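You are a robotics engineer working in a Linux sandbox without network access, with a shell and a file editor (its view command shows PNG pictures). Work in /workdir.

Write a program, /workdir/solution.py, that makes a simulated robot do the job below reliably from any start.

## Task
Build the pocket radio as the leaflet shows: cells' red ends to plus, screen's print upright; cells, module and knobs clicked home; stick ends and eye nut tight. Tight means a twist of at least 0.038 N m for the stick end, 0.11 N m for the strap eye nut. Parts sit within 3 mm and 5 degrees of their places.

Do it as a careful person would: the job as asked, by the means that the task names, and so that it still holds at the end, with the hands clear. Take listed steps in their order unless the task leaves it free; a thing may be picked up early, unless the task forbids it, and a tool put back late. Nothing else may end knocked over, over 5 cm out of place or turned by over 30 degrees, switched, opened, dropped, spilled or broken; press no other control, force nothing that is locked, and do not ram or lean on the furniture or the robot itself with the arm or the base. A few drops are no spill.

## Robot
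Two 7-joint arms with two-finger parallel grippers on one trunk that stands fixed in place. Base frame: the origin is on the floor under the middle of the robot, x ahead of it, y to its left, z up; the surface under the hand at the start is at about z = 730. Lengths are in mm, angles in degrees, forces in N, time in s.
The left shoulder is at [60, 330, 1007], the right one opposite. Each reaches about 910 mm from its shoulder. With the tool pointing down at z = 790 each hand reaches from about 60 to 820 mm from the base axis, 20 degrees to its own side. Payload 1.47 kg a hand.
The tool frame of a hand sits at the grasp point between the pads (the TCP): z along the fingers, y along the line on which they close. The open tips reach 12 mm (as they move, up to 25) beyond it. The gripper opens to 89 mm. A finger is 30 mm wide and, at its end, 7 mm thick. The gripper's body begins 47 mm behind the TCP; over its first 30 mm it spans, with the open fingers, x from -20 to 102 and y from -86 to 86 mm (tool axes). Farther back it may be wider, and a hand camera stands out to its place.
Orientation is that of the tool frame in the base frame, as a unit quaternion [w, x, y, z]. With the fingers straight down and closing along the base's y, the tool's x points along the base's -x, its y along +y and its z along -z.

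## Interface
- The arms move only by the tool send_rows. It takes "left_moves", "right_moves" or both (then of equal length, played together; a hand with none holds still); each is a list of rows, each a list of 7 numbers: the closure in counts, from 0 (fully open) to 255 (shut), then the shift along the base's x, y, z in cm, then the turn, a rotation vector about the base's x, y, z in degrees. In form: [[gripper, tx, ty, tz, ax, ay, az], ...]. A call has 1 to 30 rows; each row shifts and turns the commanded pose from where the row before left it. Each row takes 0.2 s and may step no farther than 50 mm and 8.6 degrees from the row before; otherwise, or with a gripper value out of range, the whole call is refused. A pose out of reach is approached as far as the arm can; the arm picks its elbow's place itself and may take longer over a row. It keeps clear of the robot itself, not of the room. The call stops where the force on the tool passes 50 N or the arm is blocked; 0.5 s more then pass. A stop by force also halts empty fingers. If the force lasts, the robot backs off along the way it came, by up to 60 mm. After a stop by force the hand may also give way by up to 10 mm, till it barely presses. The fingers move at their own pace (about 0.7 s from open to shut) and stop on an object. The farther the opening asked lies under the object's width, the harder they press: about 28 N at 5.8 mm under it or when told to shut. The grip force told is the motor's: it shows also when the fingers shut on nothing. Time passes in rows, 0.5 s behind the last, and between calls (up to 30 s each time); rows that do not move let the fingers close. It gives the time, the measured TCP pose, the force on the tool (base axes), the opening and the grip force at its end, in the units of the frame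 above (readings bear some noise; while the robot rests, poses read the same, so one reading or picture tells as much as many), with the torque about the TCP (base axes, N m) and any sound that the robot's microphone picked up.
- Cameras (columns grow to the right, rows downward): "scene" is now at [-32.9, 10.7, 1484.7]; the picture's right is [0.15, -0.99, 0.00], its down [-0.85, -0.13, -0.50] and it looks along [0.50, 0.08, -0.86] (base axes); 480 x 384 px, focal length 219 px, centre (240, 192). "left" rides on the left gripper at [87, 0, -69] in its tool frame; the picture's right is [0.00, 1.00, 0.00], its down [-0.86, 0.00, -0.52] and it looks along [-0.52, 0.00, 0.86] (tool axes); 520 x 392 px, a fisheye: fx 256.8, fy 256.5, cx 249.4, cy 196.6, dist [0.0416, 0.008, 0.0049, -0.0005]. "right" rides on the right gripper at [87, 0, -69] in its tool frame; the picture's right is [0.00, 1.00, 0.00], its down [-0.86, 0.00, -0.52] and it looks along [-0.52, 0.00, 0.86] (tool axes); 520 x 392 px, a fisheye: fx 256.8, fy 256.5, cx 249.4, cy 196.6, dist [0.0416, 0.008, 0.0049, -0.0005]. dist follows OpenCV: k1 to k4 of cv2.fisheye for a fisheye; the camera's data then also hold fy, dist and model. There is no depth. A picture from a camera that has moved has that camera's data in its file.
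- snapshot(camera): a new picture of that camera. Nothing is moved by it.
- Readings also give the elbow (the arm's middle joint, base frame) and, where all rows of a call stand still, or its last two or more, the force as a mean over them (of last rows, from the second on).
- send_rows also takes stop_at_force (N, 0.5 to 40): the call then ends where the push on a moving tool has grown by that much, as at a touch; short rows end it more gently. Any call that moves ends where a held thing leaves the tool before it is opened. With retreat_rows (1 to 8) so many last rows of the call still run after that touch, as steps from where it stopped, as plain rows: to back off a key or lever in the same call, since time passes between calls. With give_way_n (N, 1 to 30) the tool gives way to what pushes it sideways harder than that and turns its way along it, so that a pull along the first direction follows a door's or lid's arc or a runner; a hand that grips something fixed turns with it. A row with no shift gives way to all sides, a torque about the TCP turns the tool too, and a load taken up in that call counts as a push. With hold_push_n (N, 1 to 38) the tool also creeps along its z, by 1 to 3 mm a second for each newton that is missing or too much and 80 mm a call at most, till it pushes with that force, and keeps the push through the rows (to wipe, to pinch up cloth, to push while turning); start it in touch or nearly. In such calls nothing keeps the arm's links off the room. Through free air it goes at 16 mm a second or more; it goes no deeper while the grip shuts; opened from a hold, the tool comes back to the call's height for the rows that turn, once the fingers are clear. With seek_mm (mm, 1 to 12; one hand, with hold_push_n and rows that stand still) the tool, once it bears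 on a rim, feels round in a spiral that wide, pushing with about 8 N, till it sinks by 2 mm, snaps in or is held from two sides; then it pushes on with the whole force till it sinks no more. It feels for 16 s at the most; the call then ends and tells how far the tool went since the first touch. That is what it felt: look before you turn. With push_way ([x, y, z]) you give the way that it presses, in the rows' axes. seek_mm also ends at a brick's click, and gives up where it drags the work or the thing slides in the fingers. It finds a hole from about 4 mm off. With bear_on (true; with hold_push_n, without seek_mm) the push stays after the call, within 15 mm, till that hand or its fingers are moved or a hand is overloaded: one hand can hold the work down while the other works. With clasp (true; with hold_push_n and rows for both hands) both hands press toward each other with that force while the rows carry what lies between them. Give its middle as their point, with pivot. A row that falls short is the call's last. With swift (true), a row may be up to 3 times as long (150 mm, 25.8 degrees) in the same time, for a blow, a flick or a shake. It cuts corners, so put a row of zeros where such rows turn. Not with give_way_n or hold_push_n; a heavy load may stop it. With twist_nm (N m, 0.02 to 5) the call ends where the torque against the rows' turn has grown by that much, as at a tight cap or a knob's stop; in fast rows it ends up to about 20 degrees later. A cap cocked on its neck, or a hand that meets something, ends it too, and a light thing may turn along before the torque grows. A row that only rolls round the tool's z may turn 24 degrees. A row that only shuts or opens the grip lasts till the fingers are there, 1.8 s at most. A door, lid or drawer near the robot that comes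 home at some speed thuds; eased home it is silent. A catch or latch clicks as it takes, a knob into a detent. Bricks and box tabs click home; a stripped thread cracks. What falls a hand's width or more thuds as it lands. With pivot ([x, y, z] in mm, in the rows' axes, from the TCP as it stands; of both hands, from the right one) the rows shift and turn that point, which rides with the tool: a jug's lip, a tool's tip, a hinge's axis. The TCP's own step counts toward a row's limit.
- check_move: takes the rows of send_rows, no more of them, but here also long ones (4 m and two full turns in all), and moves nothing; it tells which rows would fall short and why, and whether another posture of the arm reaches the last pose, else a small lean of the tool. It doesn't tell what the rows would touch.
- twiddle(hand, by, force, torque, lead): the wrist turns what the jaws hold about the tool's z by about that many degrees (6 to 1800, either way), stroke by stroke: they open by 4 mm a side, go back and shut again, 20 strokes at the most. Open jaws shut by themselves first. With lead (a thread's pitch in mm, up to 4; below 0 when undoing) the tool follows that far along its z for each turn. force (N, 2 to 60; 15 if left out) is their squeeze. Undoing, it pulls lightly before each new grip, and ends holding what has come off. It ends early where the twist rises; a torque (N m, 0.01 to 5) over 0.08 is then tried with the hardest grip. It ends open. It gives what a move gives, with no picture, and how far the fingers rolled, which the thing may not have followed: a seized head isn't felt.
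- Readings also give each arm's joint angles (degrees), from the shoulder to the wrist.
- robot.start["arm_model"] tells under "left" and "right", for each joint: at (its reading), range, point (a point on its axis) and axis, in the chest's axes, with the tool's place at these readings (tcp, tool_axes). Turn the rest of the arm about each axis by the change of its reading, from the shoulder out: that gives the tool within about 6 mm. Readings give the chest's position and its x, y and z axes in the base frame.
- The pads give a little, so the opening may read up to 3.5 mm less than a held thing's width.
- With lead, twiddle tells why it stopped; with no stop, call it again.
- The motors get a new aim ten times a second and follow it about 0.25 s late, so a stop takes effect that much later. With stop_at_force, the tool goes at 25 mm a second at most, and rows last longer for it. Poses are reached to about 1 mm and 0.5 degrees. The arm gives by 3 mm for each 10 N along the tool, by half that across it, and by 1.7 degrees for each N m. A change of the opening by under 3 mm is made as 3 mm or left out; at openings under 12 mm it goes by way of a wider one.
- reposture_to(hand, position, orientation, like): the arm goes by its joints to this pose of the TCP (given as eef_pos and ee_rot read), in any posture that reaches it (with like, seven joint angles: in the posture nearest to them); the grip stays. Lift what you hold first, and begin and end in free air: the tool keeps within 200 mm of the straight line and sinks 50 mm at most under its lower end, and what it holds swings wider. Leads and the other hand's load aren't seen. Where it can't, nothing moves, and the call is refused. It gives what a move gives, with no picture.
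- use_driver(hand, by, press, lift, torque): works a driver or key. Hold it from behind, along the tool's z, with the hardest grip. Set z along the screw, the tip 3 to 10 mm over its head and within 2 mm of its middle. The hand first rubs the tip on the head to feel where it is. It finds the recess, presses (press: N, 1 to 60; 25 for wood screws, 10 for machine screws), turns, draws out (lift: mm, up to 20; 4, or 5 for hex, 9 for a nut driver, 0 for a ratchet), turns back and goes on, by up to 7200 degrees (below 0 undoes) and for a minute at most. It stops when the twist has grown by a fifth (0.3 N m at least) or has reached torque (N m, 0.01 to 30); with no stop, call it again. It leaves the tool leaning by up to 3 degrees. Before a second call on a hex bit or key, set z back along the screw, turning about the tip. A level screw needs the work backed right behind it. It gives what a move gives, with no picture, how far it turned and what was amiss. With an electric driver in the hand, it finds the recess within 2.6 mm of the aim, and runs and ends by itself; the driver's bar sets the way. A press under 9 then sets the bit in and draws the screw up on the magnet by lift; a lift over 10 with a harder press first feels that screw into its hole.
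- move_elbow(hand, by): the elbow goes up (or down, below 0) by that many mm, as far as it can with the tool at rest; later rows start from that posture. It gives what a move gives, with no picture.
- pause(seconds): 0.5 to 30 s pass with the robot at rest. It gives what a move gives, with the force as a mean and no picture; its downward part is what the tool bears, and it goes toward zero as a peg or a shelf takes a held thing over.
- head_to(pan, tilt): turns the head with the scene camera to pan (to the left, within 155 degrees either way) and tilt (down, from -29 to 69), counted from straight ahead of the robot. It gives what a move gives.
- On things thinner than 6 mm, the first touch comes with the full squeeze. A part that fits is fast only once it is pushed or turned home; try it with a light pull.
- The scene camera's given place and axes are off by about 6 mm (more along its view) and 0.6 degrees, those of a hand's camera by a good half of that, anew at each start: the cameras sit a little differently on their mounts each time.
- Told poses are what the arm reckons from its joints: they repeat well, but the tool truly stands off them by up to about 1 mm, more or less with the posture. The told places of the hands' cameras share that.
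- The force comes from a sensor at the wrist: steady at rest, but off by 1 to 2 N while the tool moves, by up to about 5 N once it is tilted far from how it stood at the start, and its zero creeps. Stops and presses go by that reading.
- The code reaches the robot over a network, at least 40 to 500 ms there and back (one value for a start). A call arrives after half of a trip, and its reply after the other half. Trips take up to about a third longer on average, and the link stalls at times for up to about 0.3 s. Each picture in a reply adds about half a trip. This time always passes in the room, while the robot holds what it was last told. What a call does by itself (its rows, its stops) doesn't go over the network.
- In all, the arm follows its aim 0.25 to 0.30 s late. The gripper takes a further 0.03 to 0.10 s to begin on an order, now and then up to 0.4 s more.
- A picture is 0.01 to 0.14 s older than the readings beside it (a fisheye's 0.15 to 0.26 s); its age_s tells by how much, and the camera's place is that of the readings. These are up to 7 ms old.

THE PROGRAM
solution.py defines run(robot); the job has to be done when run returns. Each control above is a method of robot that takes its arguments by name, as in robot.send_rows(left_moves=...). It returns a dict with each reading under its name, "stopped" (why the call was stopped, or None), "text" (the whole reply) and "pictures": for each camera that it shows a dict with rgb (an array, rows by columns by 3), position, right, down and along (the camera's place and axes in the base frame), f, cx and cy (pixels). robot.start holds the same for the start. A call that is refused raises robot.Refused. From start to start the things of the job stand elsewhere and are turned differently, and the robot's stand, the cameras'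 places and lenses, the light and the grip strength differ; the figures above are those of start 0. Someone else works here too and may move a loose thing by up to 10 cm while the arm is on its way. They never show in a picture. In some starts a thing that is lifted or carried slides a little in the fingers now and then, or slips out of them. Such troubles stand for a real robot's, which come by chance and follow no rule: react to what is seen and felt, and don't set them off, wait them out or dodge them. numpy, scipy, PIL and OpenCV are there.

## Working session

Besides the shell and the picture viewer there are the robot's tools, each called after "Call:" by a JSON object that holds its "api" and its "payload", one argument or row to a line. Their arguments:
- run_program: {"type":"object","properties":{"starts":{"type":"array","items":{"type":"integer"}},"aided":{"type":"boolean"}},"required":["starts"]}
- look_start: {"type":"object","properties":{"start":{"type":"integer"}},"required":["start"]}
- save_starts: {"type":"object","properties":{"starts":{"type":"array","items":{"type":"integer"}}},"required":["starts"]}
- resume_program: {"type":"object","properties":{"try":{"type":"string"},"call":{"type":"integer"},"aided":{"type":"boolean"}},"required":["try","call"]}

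Start 0 reads:
clock: 0.0
left_eef_pos: [441.0, 139.6, 1057.1]
left_ee_rot: [0.0, 0.0, 1.0, 0.0]
left_wrist_force: [0.0, 0.0, 0.0]
left_wrist_torque: [0.0, 0.0, 0.0]
left_grip_width: 88.8
left_gripper_force: 0.0
left_joint angles: [46.7, -11.0, -18.2, 113.2, -3.5, 77.2, -150.4]
left_elbow: [67.2, 345.9, 1303.9]
right_eef_pos: [614.6, -257.7, 989.6]
right_ee_rot: [0.0, 0.0, 1.0, 0.0]
right_wrist_force: [0.0, 0.0, 0.0]
right_wrist_torque: [0.0, 0.0, 0.0]
right_grip_width: 88.8
right_gripper_force: 0.1
right_joint angles: [-34.5, 24.1, 51.6, 91.5, -19.4, 73.9, -159.9]
right_elbow: [206.9, -379.9, 1261.1]
chest position: [0.2, -0.1, 1006.9]
chest axes: [[1.0, 0.0004, 0.0], [-0.0004, 1.0, 0.0], [0.0, 0.0, 1.0]]
head pan, tilt: [8.8, 59.8]
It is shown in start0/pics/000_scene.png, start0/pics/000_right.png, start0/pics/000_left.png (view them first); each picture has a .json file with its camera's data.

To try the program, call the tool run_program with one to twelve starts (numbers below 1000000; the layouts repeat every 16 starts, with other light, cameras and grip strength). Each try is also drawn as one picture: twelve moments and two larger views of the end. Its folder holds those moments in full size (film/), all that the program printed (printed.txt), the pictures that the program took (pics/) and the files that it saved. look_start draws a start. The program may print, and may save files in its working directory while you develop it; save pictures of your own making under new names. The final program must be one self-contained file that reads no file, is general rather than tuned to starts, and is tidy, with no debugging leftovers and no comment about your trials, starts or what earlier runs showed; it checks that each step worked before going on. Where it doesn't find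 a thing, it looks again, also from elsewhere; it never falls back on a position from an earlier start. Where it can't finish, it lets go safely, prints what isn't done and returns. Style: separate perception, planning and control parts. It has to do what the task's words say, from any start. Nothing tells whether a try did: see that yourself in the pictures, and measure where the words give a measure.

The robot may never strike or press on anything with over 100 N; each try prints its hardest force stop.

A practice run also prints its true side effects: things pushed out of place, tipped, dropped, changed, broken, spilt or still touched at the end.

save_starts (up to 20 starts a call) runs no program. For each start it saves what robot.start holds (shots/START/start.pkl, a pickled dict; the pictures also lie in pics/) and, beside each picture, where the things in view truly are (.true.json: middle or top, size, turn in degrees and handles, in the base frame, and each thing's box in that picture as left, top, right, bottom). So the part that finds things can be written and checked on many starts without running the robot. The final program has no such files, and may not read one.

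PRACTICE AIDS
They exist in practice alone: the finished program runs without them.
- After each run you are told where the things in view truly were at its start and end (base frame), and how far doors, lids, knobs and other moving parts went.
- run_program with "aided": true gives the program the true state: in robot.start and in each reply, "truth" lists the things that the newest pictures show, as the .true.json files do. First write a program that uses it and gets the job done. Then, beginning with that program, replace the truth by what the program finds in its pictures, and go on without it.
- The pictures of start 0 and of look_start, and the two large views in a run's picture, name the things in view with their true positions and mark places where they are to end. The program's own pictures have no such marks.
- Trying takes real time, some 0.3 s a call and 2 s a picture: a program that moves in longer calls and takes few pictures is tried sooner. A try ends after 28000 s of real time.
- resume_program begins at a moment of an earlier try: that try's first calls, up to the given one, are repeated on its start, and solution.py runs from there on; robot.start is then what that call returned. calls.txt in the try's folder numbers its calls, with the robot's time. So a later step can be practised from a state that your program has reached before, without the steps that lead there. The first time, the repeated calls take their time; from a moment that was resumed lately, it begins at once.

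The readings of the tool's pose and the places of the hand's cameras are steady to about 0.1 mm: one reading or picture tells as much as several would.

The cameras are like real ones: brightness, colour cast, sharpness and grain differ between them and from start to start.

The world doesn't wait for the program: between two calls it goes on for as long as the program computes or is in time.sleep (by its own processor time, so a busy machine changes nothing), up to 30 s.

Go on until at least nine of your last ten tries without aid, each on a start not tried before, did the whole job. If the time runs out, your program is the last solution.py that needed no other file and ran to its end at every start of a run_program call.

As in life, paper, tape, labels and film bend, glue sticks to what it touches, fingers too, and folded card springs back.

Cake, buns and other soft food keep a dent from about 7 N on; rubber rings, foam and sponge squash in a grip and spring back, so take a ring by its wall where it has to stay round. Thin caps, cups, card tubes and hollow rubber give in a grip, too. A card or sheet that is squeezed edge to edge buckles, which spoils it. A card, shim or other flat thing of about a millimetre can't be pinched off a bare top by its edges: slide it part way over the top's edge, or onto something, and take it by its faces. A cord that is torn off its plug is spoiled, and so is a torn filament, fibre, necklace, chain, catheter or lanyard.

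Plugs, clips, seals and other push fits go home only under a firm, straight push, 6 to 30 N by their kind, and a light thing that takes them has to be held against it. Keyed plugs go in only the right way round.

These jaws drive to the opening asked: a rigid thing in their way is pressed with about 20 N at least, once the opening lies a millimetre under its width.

```bash
cd /workdir && ls -laR . | head -50 && cat start0/pics/*.json && nproc && free -g && python3 --version
```

```text
.:
total 16
drwxr-xr-x  4 agent agent 4096 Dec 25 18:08 .
drwxr-xr-x 22 root  root  4096 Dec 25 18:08 ..
drwxr-xr-x  2 agent agent 4096 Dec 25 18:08 pics
drwxr-xr-x  3 agent agent 4096 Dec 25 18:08 start0

./pics:
total 8
drwxr-xr-x 2 agent agent 4096 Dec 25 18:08 .
drwxr-xr-x 4 agent agent 4096 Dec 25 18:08 ..

./start0:
total 12
drwxr-xr-x 3 agent agent 4096 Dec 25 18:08 .
drwxr-xr-x 4 agent agent 4096 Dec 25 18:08 ..
drwxr-xr-x 2 agent agent 4096 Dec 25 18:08 pics

./start0/pics:
total 868
drwxr-xr-x 2 agent agent   4096 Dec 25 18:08 .
drwxr-xr-x 3 agent agent   4096 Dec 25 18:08 ..
-rw-r--r-- 1 agent agent    266 Jan  1  1970 000_left.json
-rw-r--r-- 1 agent agent 315515 Jan  1  1970 000_left.png
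-rw-r--r-- 1 agent agent    265 Jan  1  1970 000_right.json
-rw-r--r-- 1 agent agent 273679 Jan  1  1970 000_right.png
-rw-r--r-- 1 agent agent    193 Jan  1  1970 000_scene.json
-rw-r--r-- 1 agent agent 271675 Jan  1  1970 000_scene.png
{"position": [353.8, 137.9, 1126.3], "right": [0.0002, 1.0, -0.0005], "down": [0.8563, 0.0, 0.5166], "along": [0.5166, -0.0006, -0.8563], "f": 256.8, "cx": 249.4, "cy": 196.6, "fy": 256.5, "dist": [0.0416, 0.008, 0.0049, -0.0005], "model": "fisheye", "age_s": 0.244}{"position": [529.1, -258.0, 1058.6], "right": [-0.0005, 1.0, 0.0002], "down": [0.856, 0.0003, 0.517], "along": [0.517, 0.0003, -0.856], "f": 256.8, "cx": 249.4, "cy": 196.6, "fy": 256.5, "dist": [0.0416, 0.008, 0.0049, -0.0005], "model": "fisheye", "age_s": 0.218}{"position": [-32.9, 10.7, 1484.7], "right": [0.1539, -0.9881, 0.0], "down": [-0.8537, -0.133, -0.5035], "along": [0.4974, 0.0775, -0.864], "f": 219.2, "cx": 240.0, "cy": 192.0, "age_s": 0.044}2
               total        used        free      shared  buff/cache   available
Mem:               3           0           3           0           0           3
Swap:              0           0           0
Python 3.13.15
```

View /workdir/start0/pics/000_scene.png

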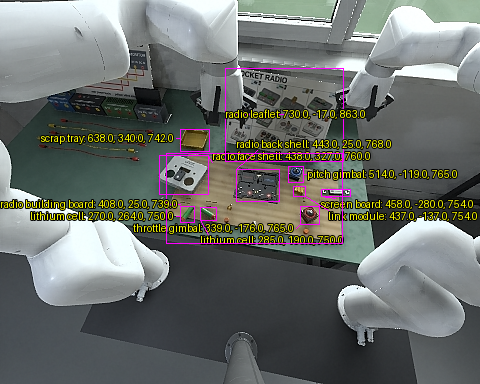

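View /workdir/start0/pics/000_right.png

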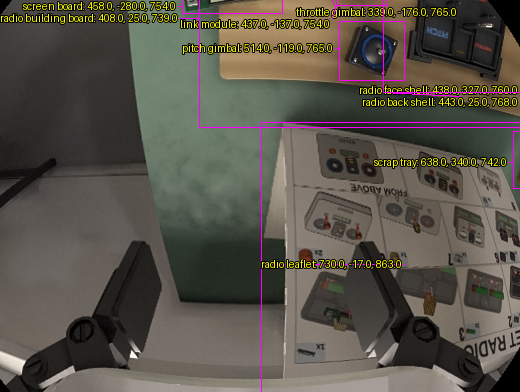

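View /workdir/start0/pics/000_left.png

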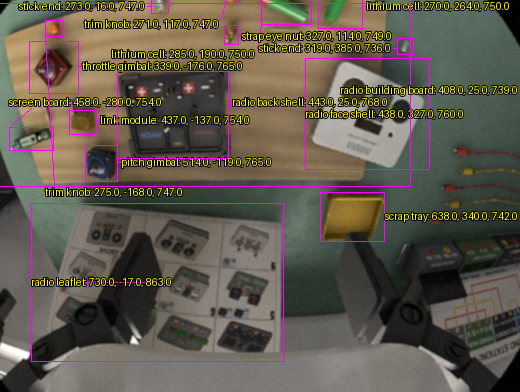

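Call:
{"api": "save_starts", "payload": {
  "starts": [0,1,2,3,4,5,6,7,8,9,10,11,12,13,14,15]
}}

```text
shots/0: start.pkl, pics/000_scene.true.json, pics/000_right.true.json, pics/000_left.true.json
shots/1: start.pkl, pics/000_scene.true.json, pics/000_right.true.json, pics/000_left.true.json
shots/2: start.pkl, pics/000_scene.true.json, pics/000_right.true.json, pics/000_left.true.json
shots/3: start.pkl, pics/000_scene.true.json, pics/000_right.true.json, pics/000_left.true.json
shots/4: start.pkl, pics/000_scene.true.json, pics/000_right.true.json, pics/000_left.true.json
shots/5: start.pkl, pics/000_scene.true.json, pics/000_right.true.json, pics/000_left.true.json
shots/6: start.pkl, pics/000_scene.true.json, pics/000_right.true.json, pics/000_left.true.json
shots/7: start.pkl, pics/000_scene.true.json, pics/000_right.true.json, pics/000_left.true.json
shots/8: start.pkl, pics/000_scene.true.json, pics/000_right.true.json, pics/000_left.true.json
shots/9: start.pkl, pics/000_scene.true.json, pics/000_right.true.json, pics/000_left.true.json
shots/10: start.pkl, pics/000_scene.true.json, pics/000_right.true.json, pics/000_left.true.json
shots/11: start.pkl, pics/000_scene.true.json, pics/000_right.true.json, pics/000_left.true.json
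shots/12: start.pkl, pics/000_scene.true.json, pics/000_right.true.json, pics/000_left.true.json
shots/13: start.pkl, pics/000_scene.true.json, pics/000_right.true.json, pics/000_left.true.json
shots/14: start.pkl, pics/000_scene.true.json, pics/000_right.true.json, pics/000_left.true.json
shots/15: start.pkl, pics/000_scene.true.json, pics/000_right.true.json, pics/000_left.true.json
```

Call:
{"api": "look_start", "payload": {
  "start": 1
}}

```text
clock: 0.0
left_eef_pos: [427.6, 176.5, 1021.7]
left_ee_rot: [0.0, 0.0, 1.0, 0.0]
left_wrist_force: [0.0, 0.0, 0.0]
left_wrist_torque: [0.0, 0.0, 0.0]
left_grip_width: 88.8
left_gripper_force: 0.0
left_joint angles: [39.1, -15.9, -14.6, 123.8, -4.2, 71.6, -153.7]
left_elbow: [44.1, 360.0, 1303.0]
right_eef_pos: [449.9, -110.2, 1005.8]
right_ee_rot: [0.0, 0.0, 1.0, 0.0]
right_wrist_force: [0.0, 0.0, 0.0]
right_wrist_torque: [0.0, 0.0, 0.0]
right_grip_width: 88.8
right_gripper_force: 0.1
right_joint angles: [29.0, -5.5, 0.4, 116.6, 0.0, 68.9, -150.6]
right_elbow: [80.9, -318.1, 1303.9]
chest position: [0.1, -0.0, 1007.0]
chest axes: [[1.0, 0.0, 0.0], [0.0, 1.0, 0.0], [0.0, 0.0, 1.0]]
head pan, tilt: [8.0, 56.9]
pictures: runs/002_start1/pics/000_scene.png, runs/002_start1/pics/000_right.png, runs/002_start1/pics/000_left.png
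```

```bash
cd /workdir && ls shots/0 shots/0/pics && cat shots/0/pics/000_scene.true.json && echo && cat shots/0/pics/000_left.true.json && python3 -c "
import pickle
s=pickle.load(open('shots/0/start.pkl','rb'))
for k,v in s.items():
    if k!='pictures': print(k, ':', v)
for k,v in s['pictures'].items(): print(k,{a:(b if a!='rgb' else b.shape) for a,b in v.items()})
"; pip list 2>/dev/null
```

```text
shots/0:
pics
start.pkl

shots/0/pics:
000_left.json
000_left.png
000_left.true.json
000_right.json
000_right.png
000_right.true.json
000_scene.json
000_scene.png
000_scene.true.json
{"time_s": 0.0, "things": [{"name": "screen board", "centre": [458.0, -280.0, 754.0], "size": [108.0, 22.0, 26.0], "yaw": 98.0, "tilt": 0, "foot_top_z": [741.0, 767.0], "box": [321, 189, 350, 196]}, {"name": "throttle gimbal", "centre": [339.0, -176.0, 765.0], "size": [46.0, 46.0, 49.0], "yaw": 37.0, "tilt": 0, "foot_top_z": [741.0, 790.0], "box": [300, 206, 319, 224]}, {"name": "pitch gimbal", "centre": [514.0, -119.0, 765.0], "size": [46.0, 46.0, 49.0], "yaw": -16.0, "tilt": 0, "foot_top_z": [741.0, 790.0], "box": [288, 166, 303, 182]}, {"name": "radio face shell", "centre": [438.0, 327.0, 760.0], "size": [158.0, 130.0, 38.0], "yaw": 75.0, "tilt": 0, "foot_top_z": [741.0, 779.0], "box": [159, 155, 208, 194]}, {"name": "lithium cell", "centre": [285.0, 190.0, 750.0], "size": [65.0, 18.0, 18.0], "yaw": -115.0, "tilt": 9, "foot_top_z": [740.0, 761.0], "box": [200, 207, 216, 220]}, {"name": "lithium cell", "centre": [270.0, 264.0, 750.0], "size": [65.0, 18.0, 18.0], "yaw": 158.0, "tilt": 9, "foot_top_z": [740.0, 761.0], "box": [180, 206, 194, 222]}, {"name": "link module", "centre": [437.0, -137.0, 754.0], "size": [24.0, 34.0, 26.0], "yaw": -14.0, "tilt": 0, "foot_top_z": [741.0, 767.0], "box":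 [293, 186, 305, 196]}, {"name": "stick end", "centre": [319.0, 385.0, 736.0], "size": [13.0, 13.0, 18.0], "yaw": -107.0, "tilt": 90, "foot_top_z": [729.0, 744.0]}, {"name": "trim knob", "centre": [271.0, 117.0, 747.0], "size": [16.0, 16.0, 13.0], "yaw": 38.0, "tilt": 0, "foot_top_z": [741.0, 754.0]}, {"name": "stick end", "centre": [273.0, 16.0, 747.0], "size": [13.0, 13.0, 18.0], "yaw": 111.0, "tilt": 90, "foot_top_z": [740.0, 755.0]}, {"name": "trim knob", "centre": [275.0, -168.0, 747.0], "size": [16.0, 16.0, 13.0], "yaw": 173.0, "tilt": 0, "foot_top_z": [741.0, 754.0]}, {"name": "strap eye nut", "centre": [327.0, 114.0, 749.0], "size": [17.0, 17.0, 24.0], "yaw": -104.0, "tilt": 89, "foot_top_z": [738.0, 760.0]}, {"name": "radio leaflet", "centre": [730.0, -17.0, 863.0], "size": [420.0, 193.0, 265.0], "yaw": -96.0, "tilt": 0, "foot_top_z": [730.0, 995.0], "box": [225, 68, 343, 161]}, {"name": "radio back shell", "centre": [443.0, 25.0, 768.0], "size": [158.0, 130.0, 54.0], "yaw": -90.0, "tilt": 0, "foot_top_z": [741.0, 795.0], "box": [236, 169, 279, 201]}, {"name": "radio building board", "centre": [408.0, 25.0, 739.0], "size": [640.0, 300.0, 18.0], "yaw": -90.0, "tilt": 0, "foot_top_z": [730.0, 748.0], "box": [166, 153, 342, 243]}, {"name": "scrap tray", "centre": [638.0, 340.0, 742.0], "size": [110.0, 100.0, 24.0], "yaw": -90.0, "tilt": 0, "foot_top_z": [730.0, 754.0], "box": [180, 129, 209, 151]}]}
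{"time_s": 0.0, "things": [{"name": "screen board", "centre": [458.0, -280.0, 754.0], "size": [108.0, 22.0, 26.0], "yaw": 98.0, "tilt": 0, "foot_top_z": [741.0, 767.0], "box": [9, 127, 53, 150]}, {"name": "throttle gimbal", "centre": [339.0, -176.0, 765.0], "size": [46.0, 46.0, 49.0], "yaw": 37.0, "tilt": 0, "foot_top_z": [741.0, 790.0], "box": [29, 41, 78, 93]}, {"name": "pitch gimbal", "centre": [514.0, -119.0, 765.0], "size": [46.0, 46.0, 49.0], "yaw": -16.0, "tilt": 0, "foot_top_z": [741.0, 790.0], "box": [85, 145, 117, 181]}, {"name": "radio face shell", "centre": [438.0, 327.0, 760.0], "size": [158.0, 130.0, 38.0], "yaw": 75.0, "tilt": 0, "foot_top_z": [741.0, 779.0], "box": [305, 58, 429, 169]}, {"name": "lithium cell", "centre": [285.0, 190.0, 750.0], "size": [65.0, 18.0, 18.0], "yaw": -115.0, "tilt": 9, "foot_top_z": [740.0, 761.0], "box": [261, -9, 311, 24]}, {"name": "lithium cell", "centre": [270.0, 264.0, 750.0], "size": [65.0, 18.0, 18.0], "yaw": 158.0, "tilt": 9, "foot_top_z": [740.0, 761.0], "box": [318, -24, 362, 28]}, {"name": "link module", "centre": [437.0, -137.0, 754.0], "size": [24.0, 34.0, 26.0], "yaw": -14.0, "tilt": 0, "foot_top_z": [741.0, 767.0], "box": [69, 110, 96, 134]}, {"name": "stick end", "centre": [319.0, 385.0, 736.0], "size": [13.0, 13.0, 18.0], "yaw": -107.0, "tilt": 90, "foot_top_z": [729.0, 744.0], "box": [397, 38, 413, 54]}, {"name": "trim knob", "centre": [271.0, 117.0, 747.0], "size": [16.0, 16.0, 13.0], "yaw": 38.0, "tilt": 0, "foot_top_z": [741.0, 754.0], "box": [225, -10, 238, 3]}, {"name": "stick end", "centre": [273.0, 16.0, 747.0], "size": [13.0, 13.0, 18.0], "yaw": 111.0, "tilt": 90, "foot_top_z": [740.0, 755.0], "box": [151, -4, 168, 13]}, {"name": "trim knob", "centre": [275.0, -168.0, 747.0], "size": [16.0, 16.0, 13.0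], "yaw": 173.0, "tilt": 0, "foot_top_z": [741.0, 754.0], "box": [45, 20, 63, 36]}, {"name": "strap eye nut", "centre": [327.0, 114.0, 749.0], "size": [17.0, 17.0, 24.0], "yaw": -104.0, "tilt": 89, "foot_top_z": [738.0, 760.0], "box": [224, 25, 238, 44]}, {"name": "radio leaflet", "centre": [730.0, -17.0, 863.0], "size": [420.0, 193.0, 265.0], "yaw": -96.0, "tilt": 0, "foot_top_z": [730.0, 995.0], "box": [31, 203, 283, 361]}, {"name": "radio back shell", "centre": [443.0, 25.0, 768.0], "size": [158.0, 130.0, 54.0], "yaw": -90.0, "tilt": 0, "foot_top_z": [741.0, 795.0], "box": [117, 71, 228, 158]}, {"name": "radio building board", "centre": [408.0, 25.0, 739.0], "size": [640.0, 300.0, 18.0], "yaw": -90.0, "tilt": 0, "foot_top_z": [730.0, 748.0], "box": [-18, 3, 410, 186]}, {"name": "scrap tray", "centre": [638.0, 340.0, 742.0], "size": [110.0, 100.0, 24.0], "yaw": -90.0, "tilt": 0, "foot_top_z": [730.0, 754.0], "box": [320, 192, 384, 241]}]}stopped : None
text : clock: 0.0
left_eef_pos: [441.0, 139.6, 1057.1]
left_ee_rot: [0.0, 0.0, 1.0, 0.0]
left_wrist_force: [0.0, 0.0, 0.0]
left_wrist_torque: [0.0, 0.0, 0.0]
left_grip_width: 88.8
left_gripper_force: 0.0
left_joint angles: [46.7, -11.0, -18.2, 113.2, -3.5, 77.2, -150.4]
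left_elbow: [67.2, 345.9, 1303.9]
right_eef_pos: [614.6, -257.7, 989.6]
right_ee_rot: [0.0, 0.0, 1.0, 0.0]
right_wrist_force: [0.0, 0.0, 0.0]
right_wrist_torque: [0.0, 0.0, 0.0]
right_grip_width: 88.8
right_gripper_force: 0.1
right_joint angles: [-34.5, 24.1, 51.6, 91.5, -19.4, 73.9, -159.9]
right_elbow: [206.9, -379.9, 1261.1]
chest position: [0.2, -0.1, 1006.9]
chest axes: [[1.0, 0.0004, 0.0], [-0.0004, 1.0, 0.0], [0.0, 0.0, 1.0]]
head pan, tilt: [8.8, 59.8]
clock : 0.0
left_eef_pos : [441.0, 139.6, 1057.1]
left_ee_rot : [0.0, 0.0, 1.0, 0.0]
left_wrist_force : [0.0, 0.0, 0.0]
left_wrist_torque : [0.0, 0.0, 0.0]
left_grip_width : 88.8
left_gripper_force : 0.0
left_joint angles : [46.7, -11.0, -18.2, 113.2, -3.5, 77.2, -150.4]
left_elbow : [67.2, 345.9, 1303.9]
right_eef_pos : [614.6, -257.7, 989.6]
right_ee_rot : [0.0, 0.0, 1.0, 0.0]
right_wrist_force : [0.0, 0.0, 0.0]
right_wrist_torque : [0.0, 0.0, 0.0]
right_grip_width : 88.8
right_gripper_force : 0.1
right_joint angles : [-34.5, 24.1, 51.6, 91.5, -19.4, 73.9, -159.9]
right_elbow : [206.9, -379.9, 1261.1]
chest position : [0.2, -0.1, 1006.9]
chest axes : [[1.0, 0.0004, 0.0], [-0.0004, 1.0, 0.0], [0.0, 0.0, 1.0]]
head pan, tilt : [8.8, 59.8]
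arm_model : {'left': {'at': [46.74, -10.96, -18.24, 113.22, -3.49, 77.2, -150.45], 'range': [[-175.0, 175.0], [-116.0, 118.0], [-175.0, 175.0], [-3.0, 181.0], [-175.0, 175.0], [-95.0, 178.0], [-175.0, 175.0]], 'point': [[60.0, 330.0, 0.0], [60.0, 330.0, 0.0], [21.8, 370.6, 287.7], [67.3, 346.2, 297.1], [375.0, 176.9, 296.8], [375.0, 176.9, 296.8], [441.1, 139.4, 199.9]], 'axis': [[0.0, 0.0, -1.0], [0.7283, 0.6853, 0.0], [0.1303, -0.1385, -0.9818], [0.4811, 0.8746, -0.0595], [-0.8481, 0.4815, 0.2211], [0.4937, 0.8696, -0.0002], [-0.0003, 0.0004, 1.0]], 'slides': [False, False, False, False, False, False, False], 'tcp': [441.2, 139.3, 50.1], 'tool_axes': [[-1.0, 0.0005, -0.0003], [0.0005, 1.0, -0.0004], [0.0003, -0.0004, -1.0]]}, 'right': {'at': [-34.46, 24.08, 51.6, 91.5, -19.43, 73.88, -159.86], 'range': [[-175.0, 175.0], [-116.0, 118.0], [-175.0, 175.0], [-3.0, 181.0], [-175.0, 175.0], [-95.0, 178.0], [-175.0, 175.0]], 'point': [[60.0, -330.0, 0.0], [60.0, -330.0, 0.0], [158.6, -397.7, 267.5], [206.4, -380.6, 254.2], [543.2, -284.4, 229.5], [543.2, -284.4, 229.5], [614.6, -258.2, 132.5]], 'axis': [[0.0, 0.0, 1.0], [0.5659, 0.8245, 0.0], [0.3364, -0.2309, 0.913], [-0.2384, 0.917, 0.3197], [0.9019, 0.3311, -0.2772], [-0.3446, 0.9388, 0.0002], [0.0003, 0.0003, -1.0]], 'slides': [False, False, False, False, False, False, False], 'tcp': [614.6, -258.1, -17.3], 'tool_axes': [[-1.0, -0.0002, -0.0003], [-0.0002, 1.0, 0.0003], [0.0003, 0.0003, -1.0]]}}
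scene {'position': array([ -32.9,   10.7, 1484.7]), 'right': array([ 0.1539, -0.9881,  0.    ]), 'down': array([-0.8537, -0.133 , -0.5035]), 'along': array([ 0.4974,  0.0775, -0.864 ]), 'f': 219.2, 'cx': 240.0, 'cy': 192.0, 'age_s': 0.044, 'rgb': (384, 480, 3)}
right {'position': array([ 529.1, -258. , 1058.6]), 'right': array([-5.e-04,  1.e+00,  2.e-04]), 'down': array([8.56e-01, 3.00e-04, 5.17e-01]), 'along': array([ 5.17e-01,  3.00e-04, -8.56e-01]), 'f': 256.8, 'cx': 249.4, 'cy': 196.6, 'fy': 256.5, 'dist': array([ 0.0416,  0.008 ,  0.0049, -0.0005]), 'model': 'fisheye', 'age_s': 0.218, 'rgb': (392, 520, 3)}
left {'position': array([ 353.8,  137.9, 1126.3]), 'right': array([ 2.e-04,  1.e+00, -5.e-04]), 'down': array([0.8563, 0.    , 0.5166]), 'along': array([ 5.166e-01, -6.000e-04, -8.563e-01]), 'f': 256.8, 'cx': 249.4, 'cy': 196.6, 'fy': 256.5, 'dist': array([ 0.0416,  0.008 ,  0.0049, -0.0005]), 'model': 'fisheye', 'age_s': 0.244, 'rgb': (392, 520, 3)}
```

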